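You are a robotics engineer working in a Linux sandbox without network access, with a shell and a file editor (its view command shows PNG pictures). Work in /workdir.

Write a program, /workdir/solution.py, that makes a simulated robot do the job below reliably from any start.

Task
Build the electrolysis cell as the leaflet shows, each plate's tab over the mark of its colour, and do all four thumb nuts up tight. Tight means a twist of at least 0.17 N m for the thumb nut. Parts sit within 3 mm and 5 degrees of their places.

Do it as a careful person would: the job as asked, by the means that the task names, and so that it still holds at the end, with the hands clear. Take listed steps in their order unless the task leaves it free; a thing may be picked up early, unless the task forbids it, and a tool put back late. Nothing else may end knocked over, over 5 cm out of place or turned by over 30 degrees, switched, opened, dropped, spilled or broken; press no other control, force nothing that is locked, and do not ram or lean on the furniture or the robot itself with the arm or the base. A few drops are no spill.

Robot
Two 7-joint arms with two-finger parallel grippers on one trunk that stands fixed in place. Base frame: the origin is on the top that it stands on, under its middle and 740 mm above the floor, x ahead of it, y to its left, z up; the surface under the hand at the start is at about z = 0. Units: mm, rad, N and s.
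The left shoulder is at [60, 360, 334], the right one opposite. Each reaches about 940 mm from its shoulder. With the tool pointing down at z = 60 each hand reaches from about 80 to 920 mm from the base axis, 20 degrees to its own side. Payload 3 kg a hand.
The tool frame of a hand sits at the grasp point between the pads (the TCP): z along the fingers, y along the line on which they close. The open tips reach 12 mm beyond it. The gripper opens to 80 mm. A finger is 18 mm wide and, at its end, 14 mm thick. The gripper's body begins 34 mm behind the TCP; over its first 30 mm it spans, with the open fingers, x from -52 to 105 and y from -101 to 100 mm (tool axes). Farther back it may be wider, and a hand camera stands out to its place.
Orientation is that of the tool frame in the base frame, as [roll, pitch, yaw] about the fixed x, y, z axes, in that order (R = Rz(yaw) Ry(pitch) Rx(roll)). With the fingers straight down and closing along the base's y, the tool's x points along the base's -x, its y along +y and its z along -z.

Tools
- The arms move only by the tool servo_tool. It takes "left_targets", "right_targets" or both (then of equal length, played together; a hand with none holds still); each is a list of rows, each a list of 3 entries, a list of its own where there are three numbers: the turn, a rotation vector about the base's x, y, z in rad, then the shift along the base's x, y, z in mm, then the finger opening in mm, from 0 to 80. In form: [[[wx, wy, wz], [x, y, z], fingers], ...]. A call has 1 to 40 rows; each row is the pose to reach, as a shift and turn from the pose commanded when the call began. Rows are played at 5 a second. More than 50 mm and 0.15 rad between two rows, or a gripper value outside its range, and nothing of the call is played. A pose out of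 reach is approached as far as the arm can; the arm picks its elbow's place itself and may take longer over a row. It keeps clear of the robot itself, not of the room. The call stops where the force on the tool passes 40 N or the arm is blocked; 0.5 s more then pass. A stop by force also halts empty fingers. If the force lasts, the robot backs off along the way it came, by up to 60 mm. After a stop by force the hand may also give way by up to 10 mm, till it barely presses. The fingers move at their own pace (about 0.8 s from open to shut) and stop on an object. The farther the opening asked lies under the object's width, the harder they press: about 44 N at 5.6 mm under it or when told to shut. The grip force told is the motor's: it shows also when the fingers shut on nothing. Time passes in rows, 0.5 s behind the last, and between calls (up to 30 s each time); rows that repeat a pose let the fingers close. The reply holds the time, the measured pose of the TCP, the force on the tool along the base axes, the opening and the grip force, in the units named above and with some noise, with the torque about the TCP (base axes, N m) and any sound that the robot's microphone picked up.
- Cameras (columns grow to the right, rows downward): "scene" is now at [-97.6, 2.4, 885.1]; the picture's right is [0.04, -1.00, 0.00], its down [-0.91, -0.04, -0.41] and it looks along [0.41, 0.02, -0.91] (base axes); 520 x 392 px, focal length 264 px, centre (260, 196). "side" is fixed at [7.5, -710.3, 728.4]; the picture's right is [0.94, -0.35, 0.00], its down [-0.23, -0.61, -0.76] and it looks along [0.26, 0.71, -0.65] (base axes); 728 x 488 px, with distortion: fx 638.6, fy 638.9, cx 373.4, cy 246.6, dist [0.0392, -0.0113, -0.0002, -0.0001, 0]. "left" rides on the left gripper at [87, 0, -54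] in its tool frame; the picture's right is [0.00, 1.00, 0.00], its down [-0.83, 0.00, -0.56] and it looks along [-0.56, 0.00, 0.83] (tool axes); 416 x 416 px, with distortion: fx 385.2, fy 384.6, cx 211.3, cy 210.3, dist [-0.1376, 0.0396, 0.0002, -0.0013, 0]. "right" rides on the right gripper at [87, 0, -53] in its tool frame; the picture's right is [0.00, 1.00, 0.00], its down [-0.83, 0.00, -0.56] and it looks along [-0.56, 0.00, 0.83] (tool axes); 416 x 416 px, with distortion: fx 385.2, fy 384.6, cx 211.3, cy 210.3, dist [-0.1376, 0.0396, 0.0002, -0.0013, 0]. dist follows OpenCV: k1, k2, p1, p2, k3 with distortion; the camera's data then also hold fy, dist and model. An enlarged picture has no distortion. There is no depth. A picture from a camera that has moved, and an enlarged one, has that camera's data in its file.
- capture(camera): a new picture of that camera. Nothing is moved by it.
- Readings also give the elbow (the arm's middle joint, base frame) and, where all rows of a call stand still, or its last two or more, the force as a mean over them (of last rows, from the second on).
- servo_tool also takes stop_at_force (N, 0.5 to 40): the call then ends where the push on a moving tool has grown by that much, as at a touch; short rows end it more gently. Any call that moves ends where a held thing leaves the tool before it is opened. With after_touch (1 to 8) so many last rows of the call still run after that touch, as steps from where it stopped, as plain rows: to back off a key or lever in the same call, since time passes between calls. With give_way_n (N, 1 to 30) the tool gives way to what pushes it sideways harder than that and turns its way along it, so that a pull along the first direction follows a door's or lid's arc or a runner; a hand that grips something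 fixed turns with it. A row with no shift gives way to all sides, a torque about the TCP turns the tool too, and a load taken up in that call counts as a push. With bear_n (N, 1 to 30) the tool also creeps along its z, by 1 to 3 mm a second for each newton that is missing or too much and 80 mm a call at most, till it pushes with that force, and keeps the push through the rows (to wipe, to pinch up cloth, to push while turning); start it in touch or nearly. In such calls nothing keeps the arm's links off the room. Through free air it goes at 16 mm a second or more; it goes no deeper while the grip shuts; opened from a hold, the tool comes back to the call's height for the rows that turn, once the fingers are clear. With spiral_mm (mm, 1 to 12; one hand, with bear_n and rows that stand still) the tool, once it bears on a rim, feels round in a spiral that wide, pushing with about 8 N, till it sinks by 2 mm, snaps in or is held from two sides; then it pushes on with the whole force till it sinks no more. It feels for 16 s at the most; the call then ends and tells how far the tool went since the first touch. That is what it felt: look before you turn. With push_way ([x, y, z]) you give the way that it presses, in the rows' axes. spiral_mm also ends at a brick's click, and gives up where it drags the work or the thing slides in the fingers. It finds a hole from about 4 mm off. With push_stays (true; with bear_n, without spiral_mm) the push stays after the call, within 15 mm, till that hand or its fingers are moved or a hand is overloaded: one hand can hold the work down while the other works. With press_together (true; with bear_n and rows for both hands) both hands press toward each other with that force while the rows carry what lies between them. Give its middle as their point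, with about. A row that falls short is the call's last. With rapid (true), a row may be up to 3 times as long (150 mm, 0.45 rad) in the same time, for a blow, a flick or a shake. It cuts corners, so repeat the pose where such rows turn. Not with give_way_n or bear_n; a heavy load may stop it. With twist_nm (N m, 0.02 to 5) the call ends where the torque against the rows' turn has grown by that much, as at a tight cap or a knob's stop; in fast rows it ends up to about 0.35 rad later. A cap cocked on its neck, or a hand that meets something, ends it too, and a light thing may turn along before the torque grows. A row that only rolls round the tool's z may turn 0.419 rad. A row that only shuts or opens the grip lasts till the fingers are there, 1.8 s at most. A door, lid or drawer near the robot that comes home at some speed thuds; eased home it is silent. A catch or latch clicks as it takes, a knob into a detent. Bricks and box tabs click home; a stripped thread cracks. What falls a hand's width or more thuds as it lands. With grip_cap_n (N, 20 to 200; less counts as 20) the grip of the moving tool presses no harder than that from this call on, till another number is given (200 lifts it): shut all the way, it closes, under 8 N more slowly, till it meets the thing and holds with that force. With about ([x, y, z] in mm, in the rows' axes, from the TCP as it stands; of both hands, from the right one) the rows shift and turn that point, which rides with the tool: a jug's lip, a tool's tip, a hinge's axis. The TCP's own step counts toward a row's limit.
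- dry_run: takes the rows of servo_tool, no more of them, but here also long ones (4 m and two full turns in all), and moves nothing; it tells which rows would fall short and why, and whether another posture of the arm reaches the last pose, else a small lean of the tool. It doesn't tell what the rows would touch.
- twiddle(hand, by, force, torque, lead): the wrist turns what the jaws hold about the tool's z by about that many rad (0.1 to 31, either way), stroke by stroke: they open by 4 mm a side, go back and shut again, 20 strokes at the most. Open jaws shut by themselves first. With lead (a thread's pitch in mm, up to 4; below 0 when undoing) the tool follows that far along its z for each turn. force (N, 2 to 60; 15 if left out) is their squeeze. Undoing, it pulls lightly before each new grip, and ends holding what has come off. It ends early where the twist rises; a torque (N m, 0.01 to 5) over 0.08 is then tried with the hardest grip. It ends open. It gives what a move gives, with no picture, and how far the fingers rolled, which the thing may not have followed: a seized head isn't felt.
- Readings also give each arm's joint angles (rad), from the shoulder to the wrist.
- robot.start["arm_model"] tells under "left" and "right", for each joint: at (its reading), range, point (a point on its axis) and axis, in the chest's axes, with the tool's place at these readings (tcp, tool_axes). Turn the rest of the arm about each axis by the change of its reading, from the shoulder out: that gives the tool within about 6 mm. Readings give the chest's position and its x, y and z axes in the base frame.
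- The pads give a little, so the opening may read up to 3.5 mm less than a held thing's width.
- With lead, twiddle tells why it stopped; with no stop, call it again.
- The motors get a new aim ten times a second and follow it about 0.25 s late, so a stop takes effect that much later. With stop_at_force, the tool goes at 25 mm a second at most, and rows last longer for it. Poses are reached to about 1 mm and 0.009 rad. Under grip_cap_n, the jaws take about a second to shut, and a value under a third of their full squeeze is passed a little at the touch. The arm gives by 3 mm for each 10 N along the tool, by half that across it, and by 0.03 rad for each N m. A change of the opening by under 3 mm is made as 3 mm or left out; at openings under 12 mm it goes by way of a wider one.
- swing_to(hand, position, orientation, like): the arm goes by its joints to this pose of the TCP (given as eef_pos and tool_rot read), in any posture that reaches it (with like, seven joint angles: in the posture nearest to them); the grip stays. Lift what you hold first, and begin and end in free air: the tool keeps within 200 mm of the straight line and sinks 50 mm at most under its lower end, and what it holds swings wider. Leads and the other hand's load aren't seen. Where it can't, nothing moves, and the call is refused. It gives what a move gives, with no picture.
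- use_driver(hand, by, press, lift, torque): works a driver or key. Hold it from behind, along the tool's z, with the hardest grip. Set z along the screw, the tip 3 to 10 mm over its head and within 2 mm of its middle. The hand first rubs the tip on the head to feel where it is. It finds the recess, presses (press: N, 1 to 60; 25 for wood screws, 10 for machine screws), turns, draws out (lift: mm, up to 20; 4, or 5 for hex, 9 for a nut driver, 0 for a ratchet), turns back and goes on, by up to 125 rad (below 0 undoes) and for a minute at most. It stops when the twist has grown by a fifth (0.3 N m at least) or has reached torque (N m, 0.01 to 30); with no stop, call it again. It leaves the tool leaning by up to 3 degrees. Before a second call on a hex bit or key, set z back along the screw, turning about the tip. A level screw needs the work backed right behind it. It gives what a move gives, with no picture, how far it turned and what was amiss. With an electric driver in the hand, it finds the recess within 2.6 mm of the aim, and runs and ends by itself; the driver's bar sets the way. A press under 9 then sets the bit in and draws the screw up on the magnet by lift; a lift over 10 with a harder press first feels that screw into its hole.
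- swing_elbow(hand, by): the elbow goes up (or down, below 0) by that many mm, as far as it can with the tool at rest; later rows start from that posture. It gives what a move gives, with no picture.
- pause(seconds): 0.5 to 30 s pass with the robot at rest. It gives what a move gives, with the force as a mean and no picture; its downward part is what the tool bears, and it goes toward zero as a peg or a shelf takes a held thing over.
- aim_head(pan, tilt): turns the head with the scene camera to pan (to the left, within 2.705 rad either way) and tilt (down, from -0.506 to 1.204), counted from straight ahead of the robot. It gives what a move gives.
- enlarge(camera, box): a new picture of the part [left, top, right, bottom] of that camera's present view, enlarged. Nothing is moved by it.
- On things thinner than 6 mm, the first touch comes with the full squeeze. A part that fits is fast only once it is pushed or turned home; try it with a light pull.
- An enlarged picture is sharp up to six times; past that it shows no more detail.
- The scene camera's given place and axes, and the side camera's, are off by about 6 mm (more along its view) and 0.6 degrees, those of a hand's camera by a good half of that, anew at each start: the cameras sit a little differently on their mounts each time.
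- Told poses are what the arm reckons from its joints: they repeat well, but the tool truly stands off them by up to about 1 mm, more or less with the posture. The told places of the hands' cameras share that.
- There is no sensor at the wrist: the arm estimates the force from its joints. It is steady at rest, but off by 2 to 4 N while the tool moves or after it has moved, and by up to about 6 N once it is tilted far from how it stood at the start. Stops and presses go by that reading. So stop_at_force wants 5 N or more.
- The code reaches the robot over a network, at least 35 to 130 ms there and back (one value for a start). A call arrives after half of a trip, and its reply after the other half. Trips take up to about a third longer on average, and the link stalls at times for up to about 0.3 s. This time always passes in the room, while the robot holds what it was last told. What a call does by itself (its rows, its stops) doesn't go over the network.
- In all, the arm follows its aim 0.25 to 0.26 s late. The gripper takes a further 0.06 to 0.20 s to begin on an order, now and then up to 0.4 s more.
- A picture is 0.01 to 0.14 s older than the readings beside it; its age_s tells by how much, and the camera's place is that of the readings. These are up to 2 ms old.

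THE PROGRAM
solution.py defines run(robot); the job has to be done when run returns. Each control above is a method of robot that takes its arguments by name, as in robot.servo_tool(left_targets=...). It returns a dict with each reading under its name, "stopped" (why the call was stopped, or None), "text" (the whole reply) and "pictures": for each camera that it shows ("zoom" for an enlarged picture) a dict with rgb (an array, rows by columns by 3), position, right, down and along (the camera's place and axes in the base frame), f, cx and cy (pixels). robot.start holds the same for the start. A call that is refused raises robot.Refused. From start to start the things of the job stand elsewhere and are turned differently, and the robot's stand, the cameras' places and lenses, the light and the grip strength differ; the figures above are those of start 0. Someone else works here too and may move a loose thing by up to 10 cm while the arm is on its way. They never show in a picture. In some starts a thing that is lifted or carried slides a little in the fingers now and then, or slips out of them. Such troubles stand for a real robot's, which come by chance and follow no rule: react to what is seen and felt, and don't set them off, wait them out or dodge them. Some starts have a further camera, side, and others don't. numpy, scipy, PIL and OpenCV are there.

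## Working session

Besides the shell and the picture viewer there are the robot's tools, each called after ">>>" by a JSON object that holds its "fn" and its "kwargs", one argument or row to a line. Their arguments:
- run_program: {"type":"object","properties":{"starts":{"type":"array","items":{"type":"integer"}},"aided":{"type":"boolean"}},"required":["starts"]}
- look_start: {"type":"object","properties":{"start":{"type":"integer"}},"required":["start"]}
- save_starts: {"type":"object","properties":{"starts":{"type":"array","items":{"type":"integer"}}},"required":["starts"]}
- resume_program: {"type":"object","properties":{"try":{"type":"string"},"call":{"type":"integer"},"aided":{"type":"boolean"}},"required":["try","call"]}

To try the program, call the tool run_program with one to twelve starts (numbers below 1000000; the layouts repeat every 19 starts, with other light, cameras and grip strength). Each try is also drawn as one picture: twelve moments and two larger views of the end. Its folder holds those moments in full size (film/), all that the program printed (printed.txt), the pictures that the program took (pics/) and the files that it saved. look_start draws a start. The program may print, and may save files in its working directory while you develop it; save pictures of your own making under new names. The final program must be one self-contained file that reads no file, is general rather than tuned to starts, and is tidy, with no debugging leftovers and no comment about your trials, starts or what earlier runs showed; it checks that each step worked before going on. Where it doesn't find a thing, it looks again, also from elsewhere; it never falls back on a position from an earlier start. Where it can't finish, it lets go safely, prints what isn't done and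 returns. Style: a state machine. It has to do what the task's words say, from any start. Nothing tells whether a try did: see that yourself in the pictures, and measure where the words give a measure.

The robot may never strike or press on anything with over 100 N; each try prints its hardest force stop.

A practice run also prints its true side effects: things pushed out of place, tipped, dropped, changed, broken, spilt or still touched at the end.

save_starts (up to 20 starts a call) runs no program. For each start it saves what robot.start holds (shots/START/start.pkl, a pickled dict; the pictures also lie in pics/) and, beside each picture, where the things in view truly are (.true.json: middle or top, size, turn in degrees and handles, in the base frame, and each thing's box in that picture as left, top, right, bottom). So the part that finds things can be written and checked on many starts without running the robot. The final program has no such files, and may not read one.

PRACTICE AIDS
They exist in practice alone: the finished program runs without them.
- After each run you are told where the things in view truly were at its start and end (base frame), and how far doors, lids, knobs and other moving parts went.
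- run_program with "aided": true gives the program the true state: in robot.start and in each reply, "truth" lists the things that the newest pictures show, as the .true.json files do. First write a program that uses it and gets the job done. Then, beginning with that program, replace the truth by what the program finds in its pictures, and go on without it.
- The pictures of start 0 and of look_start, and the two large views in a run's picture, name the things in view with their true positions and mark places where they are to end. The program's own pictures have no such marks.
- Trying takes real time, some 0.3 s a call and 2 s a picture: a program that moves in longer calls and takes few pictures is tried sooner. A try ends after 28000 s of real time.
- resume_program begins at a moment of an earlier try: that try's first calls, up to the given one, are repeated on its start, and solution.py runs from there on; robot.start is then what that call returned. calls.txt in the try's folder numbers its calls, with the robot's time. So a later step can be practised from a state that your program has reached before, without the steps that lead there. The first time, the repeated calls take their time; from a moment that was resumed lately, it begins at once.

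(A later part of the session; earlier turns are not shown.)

View /workdir/v/a.png

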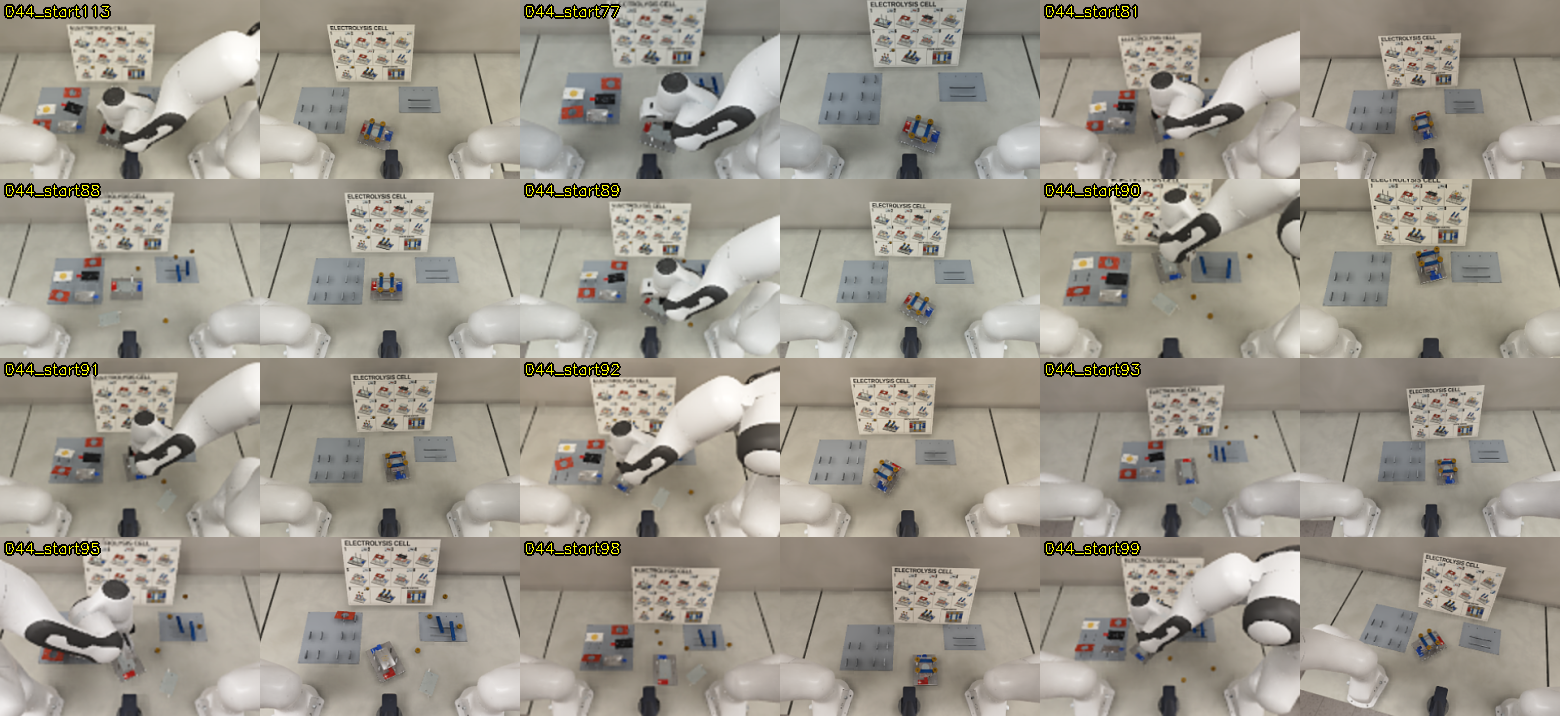

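```bash
cd /workdir/dev; sed -n 275,340p ../runs/044_start95/log.txt | cut -c1-220; cat m5_plan.py
```

```text
  #169 247.7 servo r {'stop_at_force': 8.0} [237.5  20.   73. ] y-154 t0 w 55.4 g 17.9 F [-0.5, 3.5, 1.7] Mz -0.01  
  look 32 r
    best_fit cathode plate (236.9 19.4 66.9 y26 t1) 0.75  err[ 0.6  0.7 -1.1] tt0
    best_fit cell base (238.1 19.7 0.0 y27 t0) 0.69  err[ 0.1 -0.3  0. ] tt0
    fit cell base (238.1 19.7 0.0 y27 t0) 0.69  err[ 0.1 -0.3  0. ] tt0
   plan right (238.8 20.0 52.8 y-153 t180) c-1.2 w56.0 o0   part (275.6 214.3 19.2 y-99 t0) held (0.8 0.0 5.7 y-180 t180) cpu1
INSERT cathode plate 3
  #172 250.3 servo r  [238.9  19.9  70.1] y-154 t0 w 55.4 g 17.5 F [0.0, 2.2, -0.1] Mz 0.12  
  #173 252.1 servo r {'stop_at_force': 12.0} [239.   20.   52.8] y-154 t0 w 55.4 g 17.7 F [1.0, 0.3, -1.5] Mz 0.08  
  #174 253.1 servo r  [239.   20.   52.9] y-154 t0 w 63.6 g 0.0 F [0.5, 0.1, -0.5] Mz 0.08  
  #175 254.3 servo r  [238.3  19.6  77.9] y-154 t0 w 63.6 g 0.0 F [0.5, -1.7, 0.9] Mz -0.21  
  #176 255.5 servo r  [238.6  20.1 143.5] y-153 t0 w 63.6 g 0.1 F [-0.4, -0.4, 1.4] Mz -0.32  
CHECK cathode plate 3
  look 33 r
    best_fit cell base (238.1 19.6 0.0 y27 t0) 0.72  err[ 0.1 -0.4  0. ] tt0
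    fit cell base (238.1 19.6 0.0 y27 t0) 0.72  err[ 0.1 -0.4  0. ] tt0
    best_fit cathode plate (239.6 20.3 40.2 y27 t1) 0.76  err[ 1.3  0.7 -1.8] tt0
CHOOSE gasket 4
   plan right (459.3 219.9 16.1 y-96 t179) c13.5 w54.3 o64 floor  part (459.3 219.9 13.9 y84 t18) held None cpu3
APPROACH gasket 4
  #179 262.6 swing r  [458.4 219.1 125.1] y-96 t0 w 63.6 g 0.0 F [-0.9, 0.7, 0.7] Mz -0.17  
  look 34 r
    locate gasket (459.4 220.2 13.0 y84 t17) 0.76  err[-0.6  0.2 -1. ] tt17
    best_fit sheet tray (360.3 270.5 -0.6 y0 t0) 0.67 
  #182 267.4 servo r  [458.2 219.1 125.6] y-96 t0 w 63.6 g 0.1 F [-0.8, 1.2, 0.8] Mz -0.18  
  #183 270.5 servo r {'stop_at_force': 12.0} [460.2 220.2  61.8] y-96 t1 w 63.6 g 0.0 F [-2.0, -1.2, -0.1] Mz 0.02  
  look 35 r
    locate gasket (459.6 220.3 13.5 y84 t17) 0.81  err[-0.4  0.3 -0.5] tt17
    best_fit sheet tray (360.3 270.6 -0.6 y0 t0) 0.67 
   plan right (459.7 220.7 16.0 y-96 t180) c11.9 w54.3 o64 floor  part (459.7 220.7 13.0 y84 t17) held None cpu5
GRIP gasket 4
  #186 274.8 servo r  [460.2 220.6  51.6] y-96 t0 w 63.6 g 0.0 F [-1.1, -1.4, -0.4] Mz -0.14  
  #187 276.1 servo r {'stop_at_force': 8.0} [459.7 221.1  32.5] y-96 t0 w 63.6 g 0.1 F [-0.9, -0.5, 1.5] Mz 0.08  
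  #188 276.9 servo r  [459.6 221.   32.5] y-96 t0 w 63.6 g 0.1 F [-0.9, -0.6, 1.5] Mz 0.07  
  #189 278.1 servo r {'stop_at_force': 5.0} [460.1 220.6  20.6] y-96 t0 w 63.6 g 0.1 F [-0.7, -1.0, 1.1] Mz 0.16  
  #190 280.3 servo r {'stop_at_force': 5.0} [459.9 220.8  16.4] y-97 t0 w 63.6 g 0.0 F [0.0, -0.4, 1.2] Mz 0.06 stopped in row 8 (right hand): the force on the tool changed by as muc 
  #191 281.7 servo r {'grip_cap_n': 20} [459.9 220.8  16.4] y-97 t0 w 53.5 g 18.7 F [0.0, 0.1, 1.0] Mz 0.09  
  #192 282.9 servo r  [459.6 220.7  32.1] y-97 t0 w 47.3 g 0.0 F [-1.1, 0.1, 0.0] Mz -0.27  
  #193 283.3 servo r  [459.6 220.8  33.2] y-97 t0 w 37.4 g 0.1 F [-0.8, -0.4, -0.1] Mz -0.33 stopped in row 1 (right hand): the held thing left the tool; the comma 
TROUBLE grip the part slipped out of the fingers
RECOVER gasket 4
  #194 284.5 servo r  [459.5 220.6  33. ] y-97 t0 w 62.5 g 0.0 F [-0.8, -0.8, -0.1] Mz -0.32  
  #195 285.7 servo r  [459.4 220.4  68.1] y-97 t0 w 62.5 g 0.0 F [-0.3, -1.8, 2.3] Mz -0.2  
  #196 286.9 servo r  [459.4 220.2 130.5] y-97 t0 w 62.5 g 0.0 F [-1.0, -0.8, 0.2] Mz -0.21  
CHOOSE gasket 4
   plan right (459.7 220.7 16.0 y-96 t180) c11.9 w54.3 o64 floor  part None held None cpu0
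SEARCH gasket 4
  #197 288.0 servo r  [459.1 200.2 169. ] y-90 t0 w 62.5 g 0.1 F [0.0, -1.0, 0.3] Mz 0.01  
  look 36 r
    search gasket (470.7 219.9 12.0 y84 t18) 0.76  err[-0.3  0.9 -2. ] tt18
    search gasket (470.1 206.1 21.4 y82 t26) 0.38  err[ -0.9 -12.9   7.4] tt18
    search gasket (464.4 150.9 22.6 y85 t27) 0.19  err[ -6.6 -68.1   8.6] tt18
CHOOSE gasket 4
TROUBLE choose there is no way to take the gasket as it seems to lie
RECOVER gasket 4
CHOOSE gasket 4
SEARCH gasket 4
  #200 295.8 swing r  [449.7 219.2 170.4] y180 t0 w 62.5 g 0.0 F [-1.1, 0.3, 0.1] Mz -0.12  
  look 37 r
    search gasket (470.7 218.7 13.2 y84 t19) 0.84  err[-0.3 -0.3 -0.8] tt18
    search gasket (508.7 197.2 15.5 y55 t8) 0.10  err[ 37.7 -21.8   1.5] tt18
CHOOSE gasket 4
TROUBLE choose there is no way to take the gasket as it seems to lie
RECOVER gasket 4
CHOOSE gasket 4
SEARCH gasket 4


# ---------------------------------------------------------------- planning grips

TIP = 12.0              # how far the fingertips reach beyond the TCP
TIP_GAP = 0.7           # what they keep free of a surface below them
LOW_LOOK, HOVER, HIGH_LOOK = 45.0, 25.0, 65.0
RELEASE = 8.0           # how far the fingers open to let a part go
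DETOUR = 9.0            # the cost of setting a part down and taking it anew
DOWNWARD = np.array([0, 0, -1.0])
TABLE = box((-300, 1000), (-1000, 1000), (-50, 0))
PITCHES = (0, -0.2, 0.2, -0.35, 0.35, -0.47, 0.47, -0.6, 0.6)
PAD_HEIGHT = 19.0       # how far above the fingertips the pads still hold
DRAGS, NUDGES = (20.0, 30.0, 60.0, 110.0), (24.0, 16.0, 32.0, 40.0)
PRESS_LEANS = (0, -0.3, 0.5, 0.85)
STROKE = 3.6            # the turn of the wrist on a nut, where there is room for it
NUT_HELD = DOWN @ pose((0, 0, -7))
NUT_UPRIGHT = -0.994    # a held nut's axis along the tool's z, at the least
CAMERA_PLACE, CAMERA_SIGHT = np.array([87, 0, -54]), np.array([-0.45, 0, 0.893])


def gripper(tool, closed, opened):
    """The room that the gripper takes, with a margin, while the fingers go between two openings."""
    boxes = [box((-27, 27), (-103, 103), (-100, -31.5)), box((-34, 34), (-103, 103), (-100, -55)),
             box((-54, 0), (-24, 24), (-100, -43)), box((0, 80), (-10, 10), (-100, -55)),
             Box(pose(CAMERA_PLACE, (0, -0.59, 0)), np.full(3, 16.0))]
    for side in (-1, 1):
        for x, thickness, z in ((10.5, 15, (-7, TIP + TIP_GAP)), (12, 22, (-20, -7)), (12, 29, (-32, -20))):
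            boxes.append(box((-x, x), (side * (closed / 2 - 1), side * (opened / 2 + thickness)), z))
    return [solid.at(tool) for solid in boxes]


def corners_of(boxes):
    return np.concatenate([solid.corners() for solid in boxes])


def first_hit(points, way, boxes):
    """How far the points can go along the way before one of them enters a box."""
    nearest = math.inf
    for solid in boxes:
        enter, leave = crossings(points, way, solid)
        nearest = enter[enter < leave].min(initial=nearest)
    return nearest


class Clutter:
    """The things around a place."""

    def __init__(self, boxes, place, radius=170.0):
        self.boxes = [TABLE] + [b for b in boxes if off_slab(np.asarray(place), b.pose, b.half) < radius]
        points = np.concatenate([np.zeros((0, 3))] + [b.wires() for b in self.boxes[1:]])
        self.points = points[np.linalg.norm((points - place)[:, :2], axis=1) < radius]

    def leeway(self, boxes, way=DOWNWARD):
        """How far the boxes can go along the way; below 0 they have gone too far already."""
        return min(first_hit(corners_of(boxes), way, self.boxes), first_hit(self.points, -way, boxes))

    def resting(self, shape, T):
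        """The level pose in which the shape comes to rest at T's place, or None if it would tip there."""
        level = flat(*T[:3, 3], yaw_of(T))
        level = moved(level, self.leeway(shape.bulk(level)) * DOWNWARD)
        x, y, z = shape.half
        quarters = [box((a * x / 4, a * x), (b * y / 4, b * y), (-z, z)).at(level) for a in (-1, 1) for b in (-1, 1)]
        return level if all(self.leeway([quarter]) < 4.5 for quarter in quarters) else None


@dataclass
class Step:
    """A part of the cell and its seats in the cell's frame, which differ only by the part's symmetry."""
    shape: Shape
    seats: list
    guide_top: float    # the top of the pins or rods that it goes on
    highest: float      # how far above its seat they guide it well enough to let it go


def assembly():
    """The steps of the leaflet."""
    steps, foot = [], STACK_FOOT
    for shape, yaws in ((GASKET, (0, 1)), (ANODE, (1,)), (MEMBRANE, (0, 1)), (CATHODE, (0,)),
                        (GASKET, (0, 1)), (BLOCK, (0, 1))):
        half = shape.half[2]
        steps.append(Step(shape, [flat(0, 0, foot + half, yaw * math.pi) for yaw in yaws], PIN_TOP, PIN_TOP - 5 - foot))
        foot += 2 * half
    for x in (ROD_X, -ROD_X):
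        steps.append(Step(BAR, [flat(x, 0, foot + 4, yaw * math.pi / 2) for yaw in (1, -1)], ROD_TOP, 9))
    for x, y in RODS:
        steps.append(Step(NUT, [flat(x, y, NUT_SEAT, yaw * math.pi / 6) for yaw in range(12)], ROD_TOP, 1))
    return steps


def tidied(shape, T):
    """The same pose by the part's symmetry: face up, or for a nut with its y level."""
    if shape is NUT:
        return T @ flat(0, 0, 0, math.atan2(T[2, 1], T[2, 0]))
    return T @ DOWN if T[2, 2] < 0 else T


@dataclass
class Reach:
    """A pose of a hand's tool, the way in which the tool comes to it, and the posture above it."""
    hand: str
    tool: np.ndarray
    cost: float
    way: np.ndarray = field(default_factory=DOWNWARD.copy)
    width: float = 0.0      # of the part between the fingers
    opening: float = 0.0    # of the fingers around it
    on_floor: bool = False
    shift: np.ndarray = None    # the way along which shut fingers then move the part
    high: np.ndarray = None

    def back(self, distance):
        return moved(self.tool, -distance * self.way)

    def alike(self, other):
        return (other is not None and self.hand == other.hand and (self.shift is None) == (other.shift is None)
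                and math.dist(self.tool[:3, 3], other.tool[:3, 3]) < 25
                and (self.tool[:3, :3] * other.tool[:3, :3]).sum() > 1 + 2 * math.cos(0.25))

    def same_spots(self, other):
        """Whether the fingers, of either hand, come down at the same spots."""
        return math.dist(self.tool[:2, 3], other.tool[:2, 3]) < 7 and abs(self.tool[:3, 1] @ other.tool[:3, 1]) > 0.95


class Planner:
    """Chooses how parts are taken, put on the cell and set down."""

    def __init__(self, room, joints):
        self.room, self.joints = room, joints
        self.failed, self.outlooks = [], []     # what not to try again in the same way

    def cheapest(self, options, distance, extra=None, like=None):
        """The option that costs least with its posture, of those that the tool can draw back from.

        Options like an earlier plan are favoured, and those like a failed one are shunned.
        """
        for option in options:
            option.cost += sum(1.5 * option.alike(other) + 2 * option.same_spots(other) for other in self.failed)
            option.cost -= 1.5 * option.alike(like)
        best = None
        for option in sorted(options, key=lambda entry: entry.cost):
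            limit = best.cost - 0.1 if best else math.inf
            if option.cost >= limit:
                break
            q, cost = self.room.posture(option.hand, option.tool, self.joints(option.hand))
            cost += option.cost
            if extra and cost < limit:
                cost += extra(option, q)
            if cost >= limit:
                continue
            low = self.room.glide(option.hand, q, option.back(distance))
            high = None if low is None else self.room.above(option.hand, low, HIGH_LOOK)
            if high is not None:
                best = replace(option, cost=cost, high=high)
        return best

    def lookout(self, point, distance):
        """A hand's pose for a look at the point from that far, or None."""
        choices = []
        for hand, yaw, lean in itertools.product(HANDS, np.arange(12) * math.tau / 12, (0, -0.3, 0.3)):
            tool = flat(0, 0, 0, yaw) @ DOWN @ pose(turn=(0, lean, 0))
            tool[:3, 3] = point - tool[:3, :3] @ (CAMERA_PLACE + distance * CAMERA_SIGHT)
            q, cost = self.room.posture(hand, tool, self.joints(hand), travelling=True)
            if q is not None and not hidden(carry(tool, CAMERA_PLACE), point[None], LEAFLET.bulk(self.room.leaflet))[0]:
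                again = sum(apart(tool, seen)[0] < 100 and apart(tool, seen)[1] < 1.2 for seen in self.outlooks)
                choices.append(Reach(hand, tool, cost + abs(lean + 0.15) + 3 * again, high=q))
        best = min(choices, key=lambda choice: choice.cost, default=None)
        self.outlooks += [best.tool] if best else []
        return best

    def circuit(self, hand, stations):
        """Postures for looks at the cell from these stations, turned to the side that suits the arm best."""
        rounds = [[self.room.posture(hand, flat(*self.room.cell[:3, 3], n * math.tau / 8) @ station @ DOWN, None, True)
                   for station in stations] for n in range(8)]
        best = min(rounds, key=lambda stops: sum(min(cost, 20) for _, cost in stops))
        return [q for q, _ in best if q is not None]

    def placing(self, step, hand, held, width, clutter, like=None):
        """How the hand, with the part at held in its frame, puts it on the cell; None if it can't."""
        if held[2, 2] > (NUT_UPRIGHT if step.shape is NUT else -0.85):
            return None
        if step.shape is NUT:
            held = pose(held[:3, 3]) @ DOWN
        options = []
        for seat in step.seats:
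            tool = self.room.cell @ seat @ inverse(held)
            lift = max(0, -clutter.leeway(gripper(tool, width, width + RELEASE)))
            if lift <= step.highest:
                options.append(Reach(hand, moved(tool, (0, 0, lift)), 0.04 * lift, width=width))
        return self.cheapest(options, HOVER, self.turning_cost if step.shape is NUT else None, like)

    def turning_cost(self, option, q):
        forth = self.room.roll_range(option.hand, q)[1]
        return math.inf if forth < 1.2 else 0.8 * max(0, STROKE - forth)

    def turning(self, place):
        """How a hand best takes a nut that is on its rod at this place in the cell's frame, to turn it on."""
        tools = [self.room.cell @ flat(*place, n * math.tau / 12) @ inverse(NUT_HELD) for n in range(12)]
        return self.cheapest([Reach(hand, tool, 0.0) for tool in tools for hand in HANDS], HOVER, self.turning_cost)

    def grips(self, shape, T, clutter):
        """The grips with which the fingers can close on the part at T."""
        for hold in shape.holds:
            solid = hold.solid.at(T)
            along, closing = solid.pose[:3, :2].T
            if abs(closing[2]) > (0.25 if shape is NUT else 0.75):
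                continue
            lines = [closing]
            if abs(closing[2]) > 0.03 and shape is not NUT:
                lines.append(closing * (1, 1, 0) / math.hypot(*closing[:2]))
            wires = solid.wires()
            for line, sign in itertools.product(lines, (1, -1)):
                side = np.cross(sign * line, DOWNWARD) / math.hypot(*line[:2])
                plumb = np.c_[side, sign * line, np.cross(side, sign * line)]
                up = T[:3, 2] @ plumb
                square = np.clip(math.atan2(-up[0], -up[2]), -0.8, 0.8)
                for pitch, offset in itertools.product([p for p in PITCHES if abs(p - square) > 0.05] + [square], hold.offsets):
                    tool = pose(solid.pose[:3, 3] + offset * along)
                    tool[:3, :3] = plumb @ pose(turn=(0, pitch, 0))[:3, :3]
                    askew = math.acos(np.clip(-tool[:3, 2] @ T[:3, 2], -1, 1)) + math.acos(min(1, line @ closing))
                    cost = hold.cost + 0.04 * abs(offset) + tilt_of(tool) + 3 * askew
                    yield from self.closing_on(wires, hold.bite, Reach("", tool, cost, way=plumb[:, 2]), clutter)

    @staticmethod
    def closing_on(wires, bite, grip, clutter):
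        """Centres the tool on a hold and lowers it as far as is good or the clutter lets it."""
        points = carry(inverse(grip.tool), wires)
        points = points[abs(points[:, 0]) < 8]
        low, high = points[:, 1].min(), points[:, 1].max()
        tops = [points[abs(points[:, 1] - y) < 0.9, 2].min() for y in (low, high)]
        bite = min(bite, max(4, bite - abs(tops[0] - tops[1]) / 2))
        tool = grip.tool @ pose((0, (low + high) / 2, max(tops) + bite - TIP))
        for play in (5, 2.5):
            opening = high - low + 2 * play
            short = max(0, -clutter.leeway(gripper(tool, high - low, opening), grip.way))
            if 1.5 < bite - short < PAD_HEIGHT - abs(tops[0] - tops[1]) and opening < 79:
                cost = grip.cost + 0.15 * min(short, 8) + 1.5 / (bite - short) + 0.3 * (5 - play)
                yield replace(grip, tool=moved(tool, -short * grip.way), cost=cost, width=high - low,
                              opening=opening, on_floor=bite - short < 4)
            if not short:
                break

    def picking(self, step, T, boxes, cell_clutter, like=None):
        """The best grip on the part at T, with an eye to putting it on the cell; None if there is none."""
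        onward = {}

        def placing_cost(option, q):
            held = inverse(option.tool) @ T
            if step.shape is NUT and held[2, 2] < NUT_UPRIGHT:
                held = NUT_HELD
            key = (option.hand, *np.round(held[:3, 3] / 4), *np.round(held[:3, :3].ravel() * 12))
            if key not in onward:
                placing = self.placing(step, option.hand, held, option.width, cell_clutter)
                onward[key] = min(placing.cost, DETOUR - 1) if placing else DETOUR
            return onward[key]

        grips = self.grips(step.shape, T, Clutter(boxes, T[:3, 3]))
        return self.cheapest([replace(grip, hand=hand) for grip in grips for hand in HANDS], LOW_LOOK, placing_cost, like)

    def presses(self, shape, T, points, clutter):
        """The ways in which shut fingers can come down on the part at T, at these shares of its half sizes."""
        top, level, options = Clutter(shape.bulk(T), T[:3, 3]), flat(*T[:3, 3], yaw_of(T)), []
        for lean in PRESS_LEANS:
            for point, n in itertools.product(carry(level, shape.half * np.c_[points, np.ones(len(points))]), range(12)):
                tool = flat(*point, n * math.tau / 12) @ DOWN @ pose(turn=(0, lean, 0)) @ pose((9 * np.sign(lean), 0, -TIP))
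                tool = moved(tool, (top.leeway(gripper(tool, 2, 2)) + TIP_GAP) * DOWNWARD)
                cost = DETOUR + 0.03 * math.dist(point[:2], T[:2, 3]) + 0.1 * (tool[2, 3] - T[2, 3] - TIP) + 5 * abs(lean)
                if clutter.leeway(gripper(tool, 2, 2), tool[:3, 2]) > -2:
                    options += [Reach(hand, tool, cost, way=tool[:3, 2]) for hand in HANDS
                                if self.room.posture(hand, tool)[0] is not None]
            if len(options) > 30:
                break
        return options

    def drags(self, shape, T, clutter):
        """The shifts by which the part at T can be dragged, each with the pose it comes to and the presses for it.

        A sheet that leans steeply is pressed on its high side, which tips it level on what it leans on.
        """
        if shape.half[1] > 20 and abs(T[2, 1]) > 0.2:
            uphill = np.sign(T[2, 1])
            for length in NUDGES:
                shift = flat(0, 0, 0, yaw_of(T))[:3, 1] * uphill * length
                lying = clutter.resting(shape, moved(T, shift))
                if lying is not None and lying[2, 3] < T[2, 3] + 8:
                    points = [(x, 0.8 * uphill) for x in (0, -0.3, 0.3)]
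                    yield shift, lying, self.presses(shape, moved(lying, -shift), points, clutter), True
        presses = self.presses(shape, T, list(itertools.product((0, -0.7, 0.7), (0, -0.6, 0.6))), clutter)
        shifts = [flat(0, 0, 0, n * math.tau / 12)[:3, 0] * length for length in DRAGS for n in range(12)]
        for shift in sorted(shifts, key=lambda s: 2 * np.linalg.norm(s) + math.dist(T[:3, 3] + s, TABLE_MIDDLE)):
            if min(clutter.leeway(shape.bulk(moved(T, n / 5 * shift))) for n in range(1, 6)) > -2.5:
                yield shift, clutter.resting(shape, moved(T, shift)), presses, False

    def dragging(self, step, T, boxes, cell_clutter, like=None):
        """How to press on a part with shut fingers and drag it to where it can be gripped, or None."""
        clutter = Clutter(boxes, T[:3, 3], 260)

        def blocked(option, q):
            end = moved(option.tool, option.shift)
            free = clutter.leeway(gripper(end, 2, 2)) > -2 and self.room.glide(option.hand, q, end) is not None
            return 0 if free else math.inf

        plans = []
        for shift, lying, presses, levels in self.drags(step.shape, T, clutter):
            grip = self.picking(step, lying, boxes, cell_clutter) if presses and lying is not None else None
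            option = grip and self.cheapest([replace(press, shift=shift) for press in presses], LOW_LOOK, blocked, like)
            if option and levels:
                return option
            plans += [(grip.cost, option)] if option else []
            if len(plans) > 4:
                break
        return min(plans, key=lambda plan: plan[0])[1] if plans else None

    @staticmethod
    def release_pose(shape, held, width):
        """The tool's pose over a flat top at the origin that lets the part go as level and low as can be."""
        up = (DOWN @ held)[:3, 2]
        lean, axis = math.acos(np.clip(up[2], -1, 1)), np.array([up[1], -up[0], 0]) / (math.hypot(*up[:2]) + 1e-9)
        choices = []
        for angle in np.minimum(lean, np.arange(7) * 0.15):
            tool = pose(turn=angle * axis) @ DOWN
            tool = moved(tool, -(tool @ held)[:3, 3])
            part, fingers = (corners_of(boxes)[:, 2].min()
                             for boxes in (shape.bulk(tool @ held), gripper(tool, width, width + RELEASE)))
            fall = max(0, part - fingers)
            choices.append((0.1 * fall + (fall / 14) ** 4 - 3 * angle, moved(tool, (0, 0, fall - part))))
        return min(choices, key=lambda choice: choice[0])[1]

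    def setting_down(self, step, hand, held, width, boxes, cell_clutter):
        """How to lay the held part on a free spot where it is easy to take, and how it will lie there."""
        shape = step.shape
        release = self.release_pose(shape, held, width)
        half = abs(corners_of(shape.boxes)).max(0)
        level = flat(0, 0, half[2], yaw_of(release @ held))
        footprint = box((-half[0] - 12, half[0] + 12), (-half[1] - 24, half[1] + 24), (-half[2], half[2]))
        spots = grid((400, 0, 0), (210, 560), 35)
        here = tool_poses(hand, self.joints(hand))[0, :3, 3]
        costs = 6 * np.maximum(0, 100 - self.room.off_leaflet(spots))
        for place, near in [(self.room.cell, 180)] + [(failed.tool, 70) for failed in self.failed]:
            costs += 6 * np.maximum(0, near - np.linalg.norm((spots - place[:3, 3])[:, :2], axis=1))
        costs += np.linalg.norm(spots - here, axis=1) + np.linalg.norm(spots - TABLE_MIDDLE, axis=1)
        for spot in spots[np.argsort(costs)]:
            clutter, options = Clutter(boxes, spot), []
            for yaw in np.arange(8) * math.tau / 8:
                place = flat(*spot, yaw)
                room_taken = footprint.at(place @ level)
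                floor = -clutter.leeway([room_taken])
                even = all(first_hit(corner[None], DOWNWARD, clutter.boxes) + floor < 0.5
                           for corner in room_taken.corners()[::2]) and floor < 6
                tool = moved(place @ release, (0, 0, floor))
                if even and clutter.leeway(gripper(tool, width, width + RELEASE)) > -0.5:
                    options.append(Reach(hand, tool, 0.0, width=width))
            option = self.cheapest(options, LOW_LOOK)
            if option:
                lying = option.tool @ inverse(release) @ level
                again = self.picking(step, lying, boxes, cell_clutter)
                if again and again.cost < DETOUR:
                    return option, lying
        raise Trouble(f"there is no free spot to set the {shape.name} down")
```

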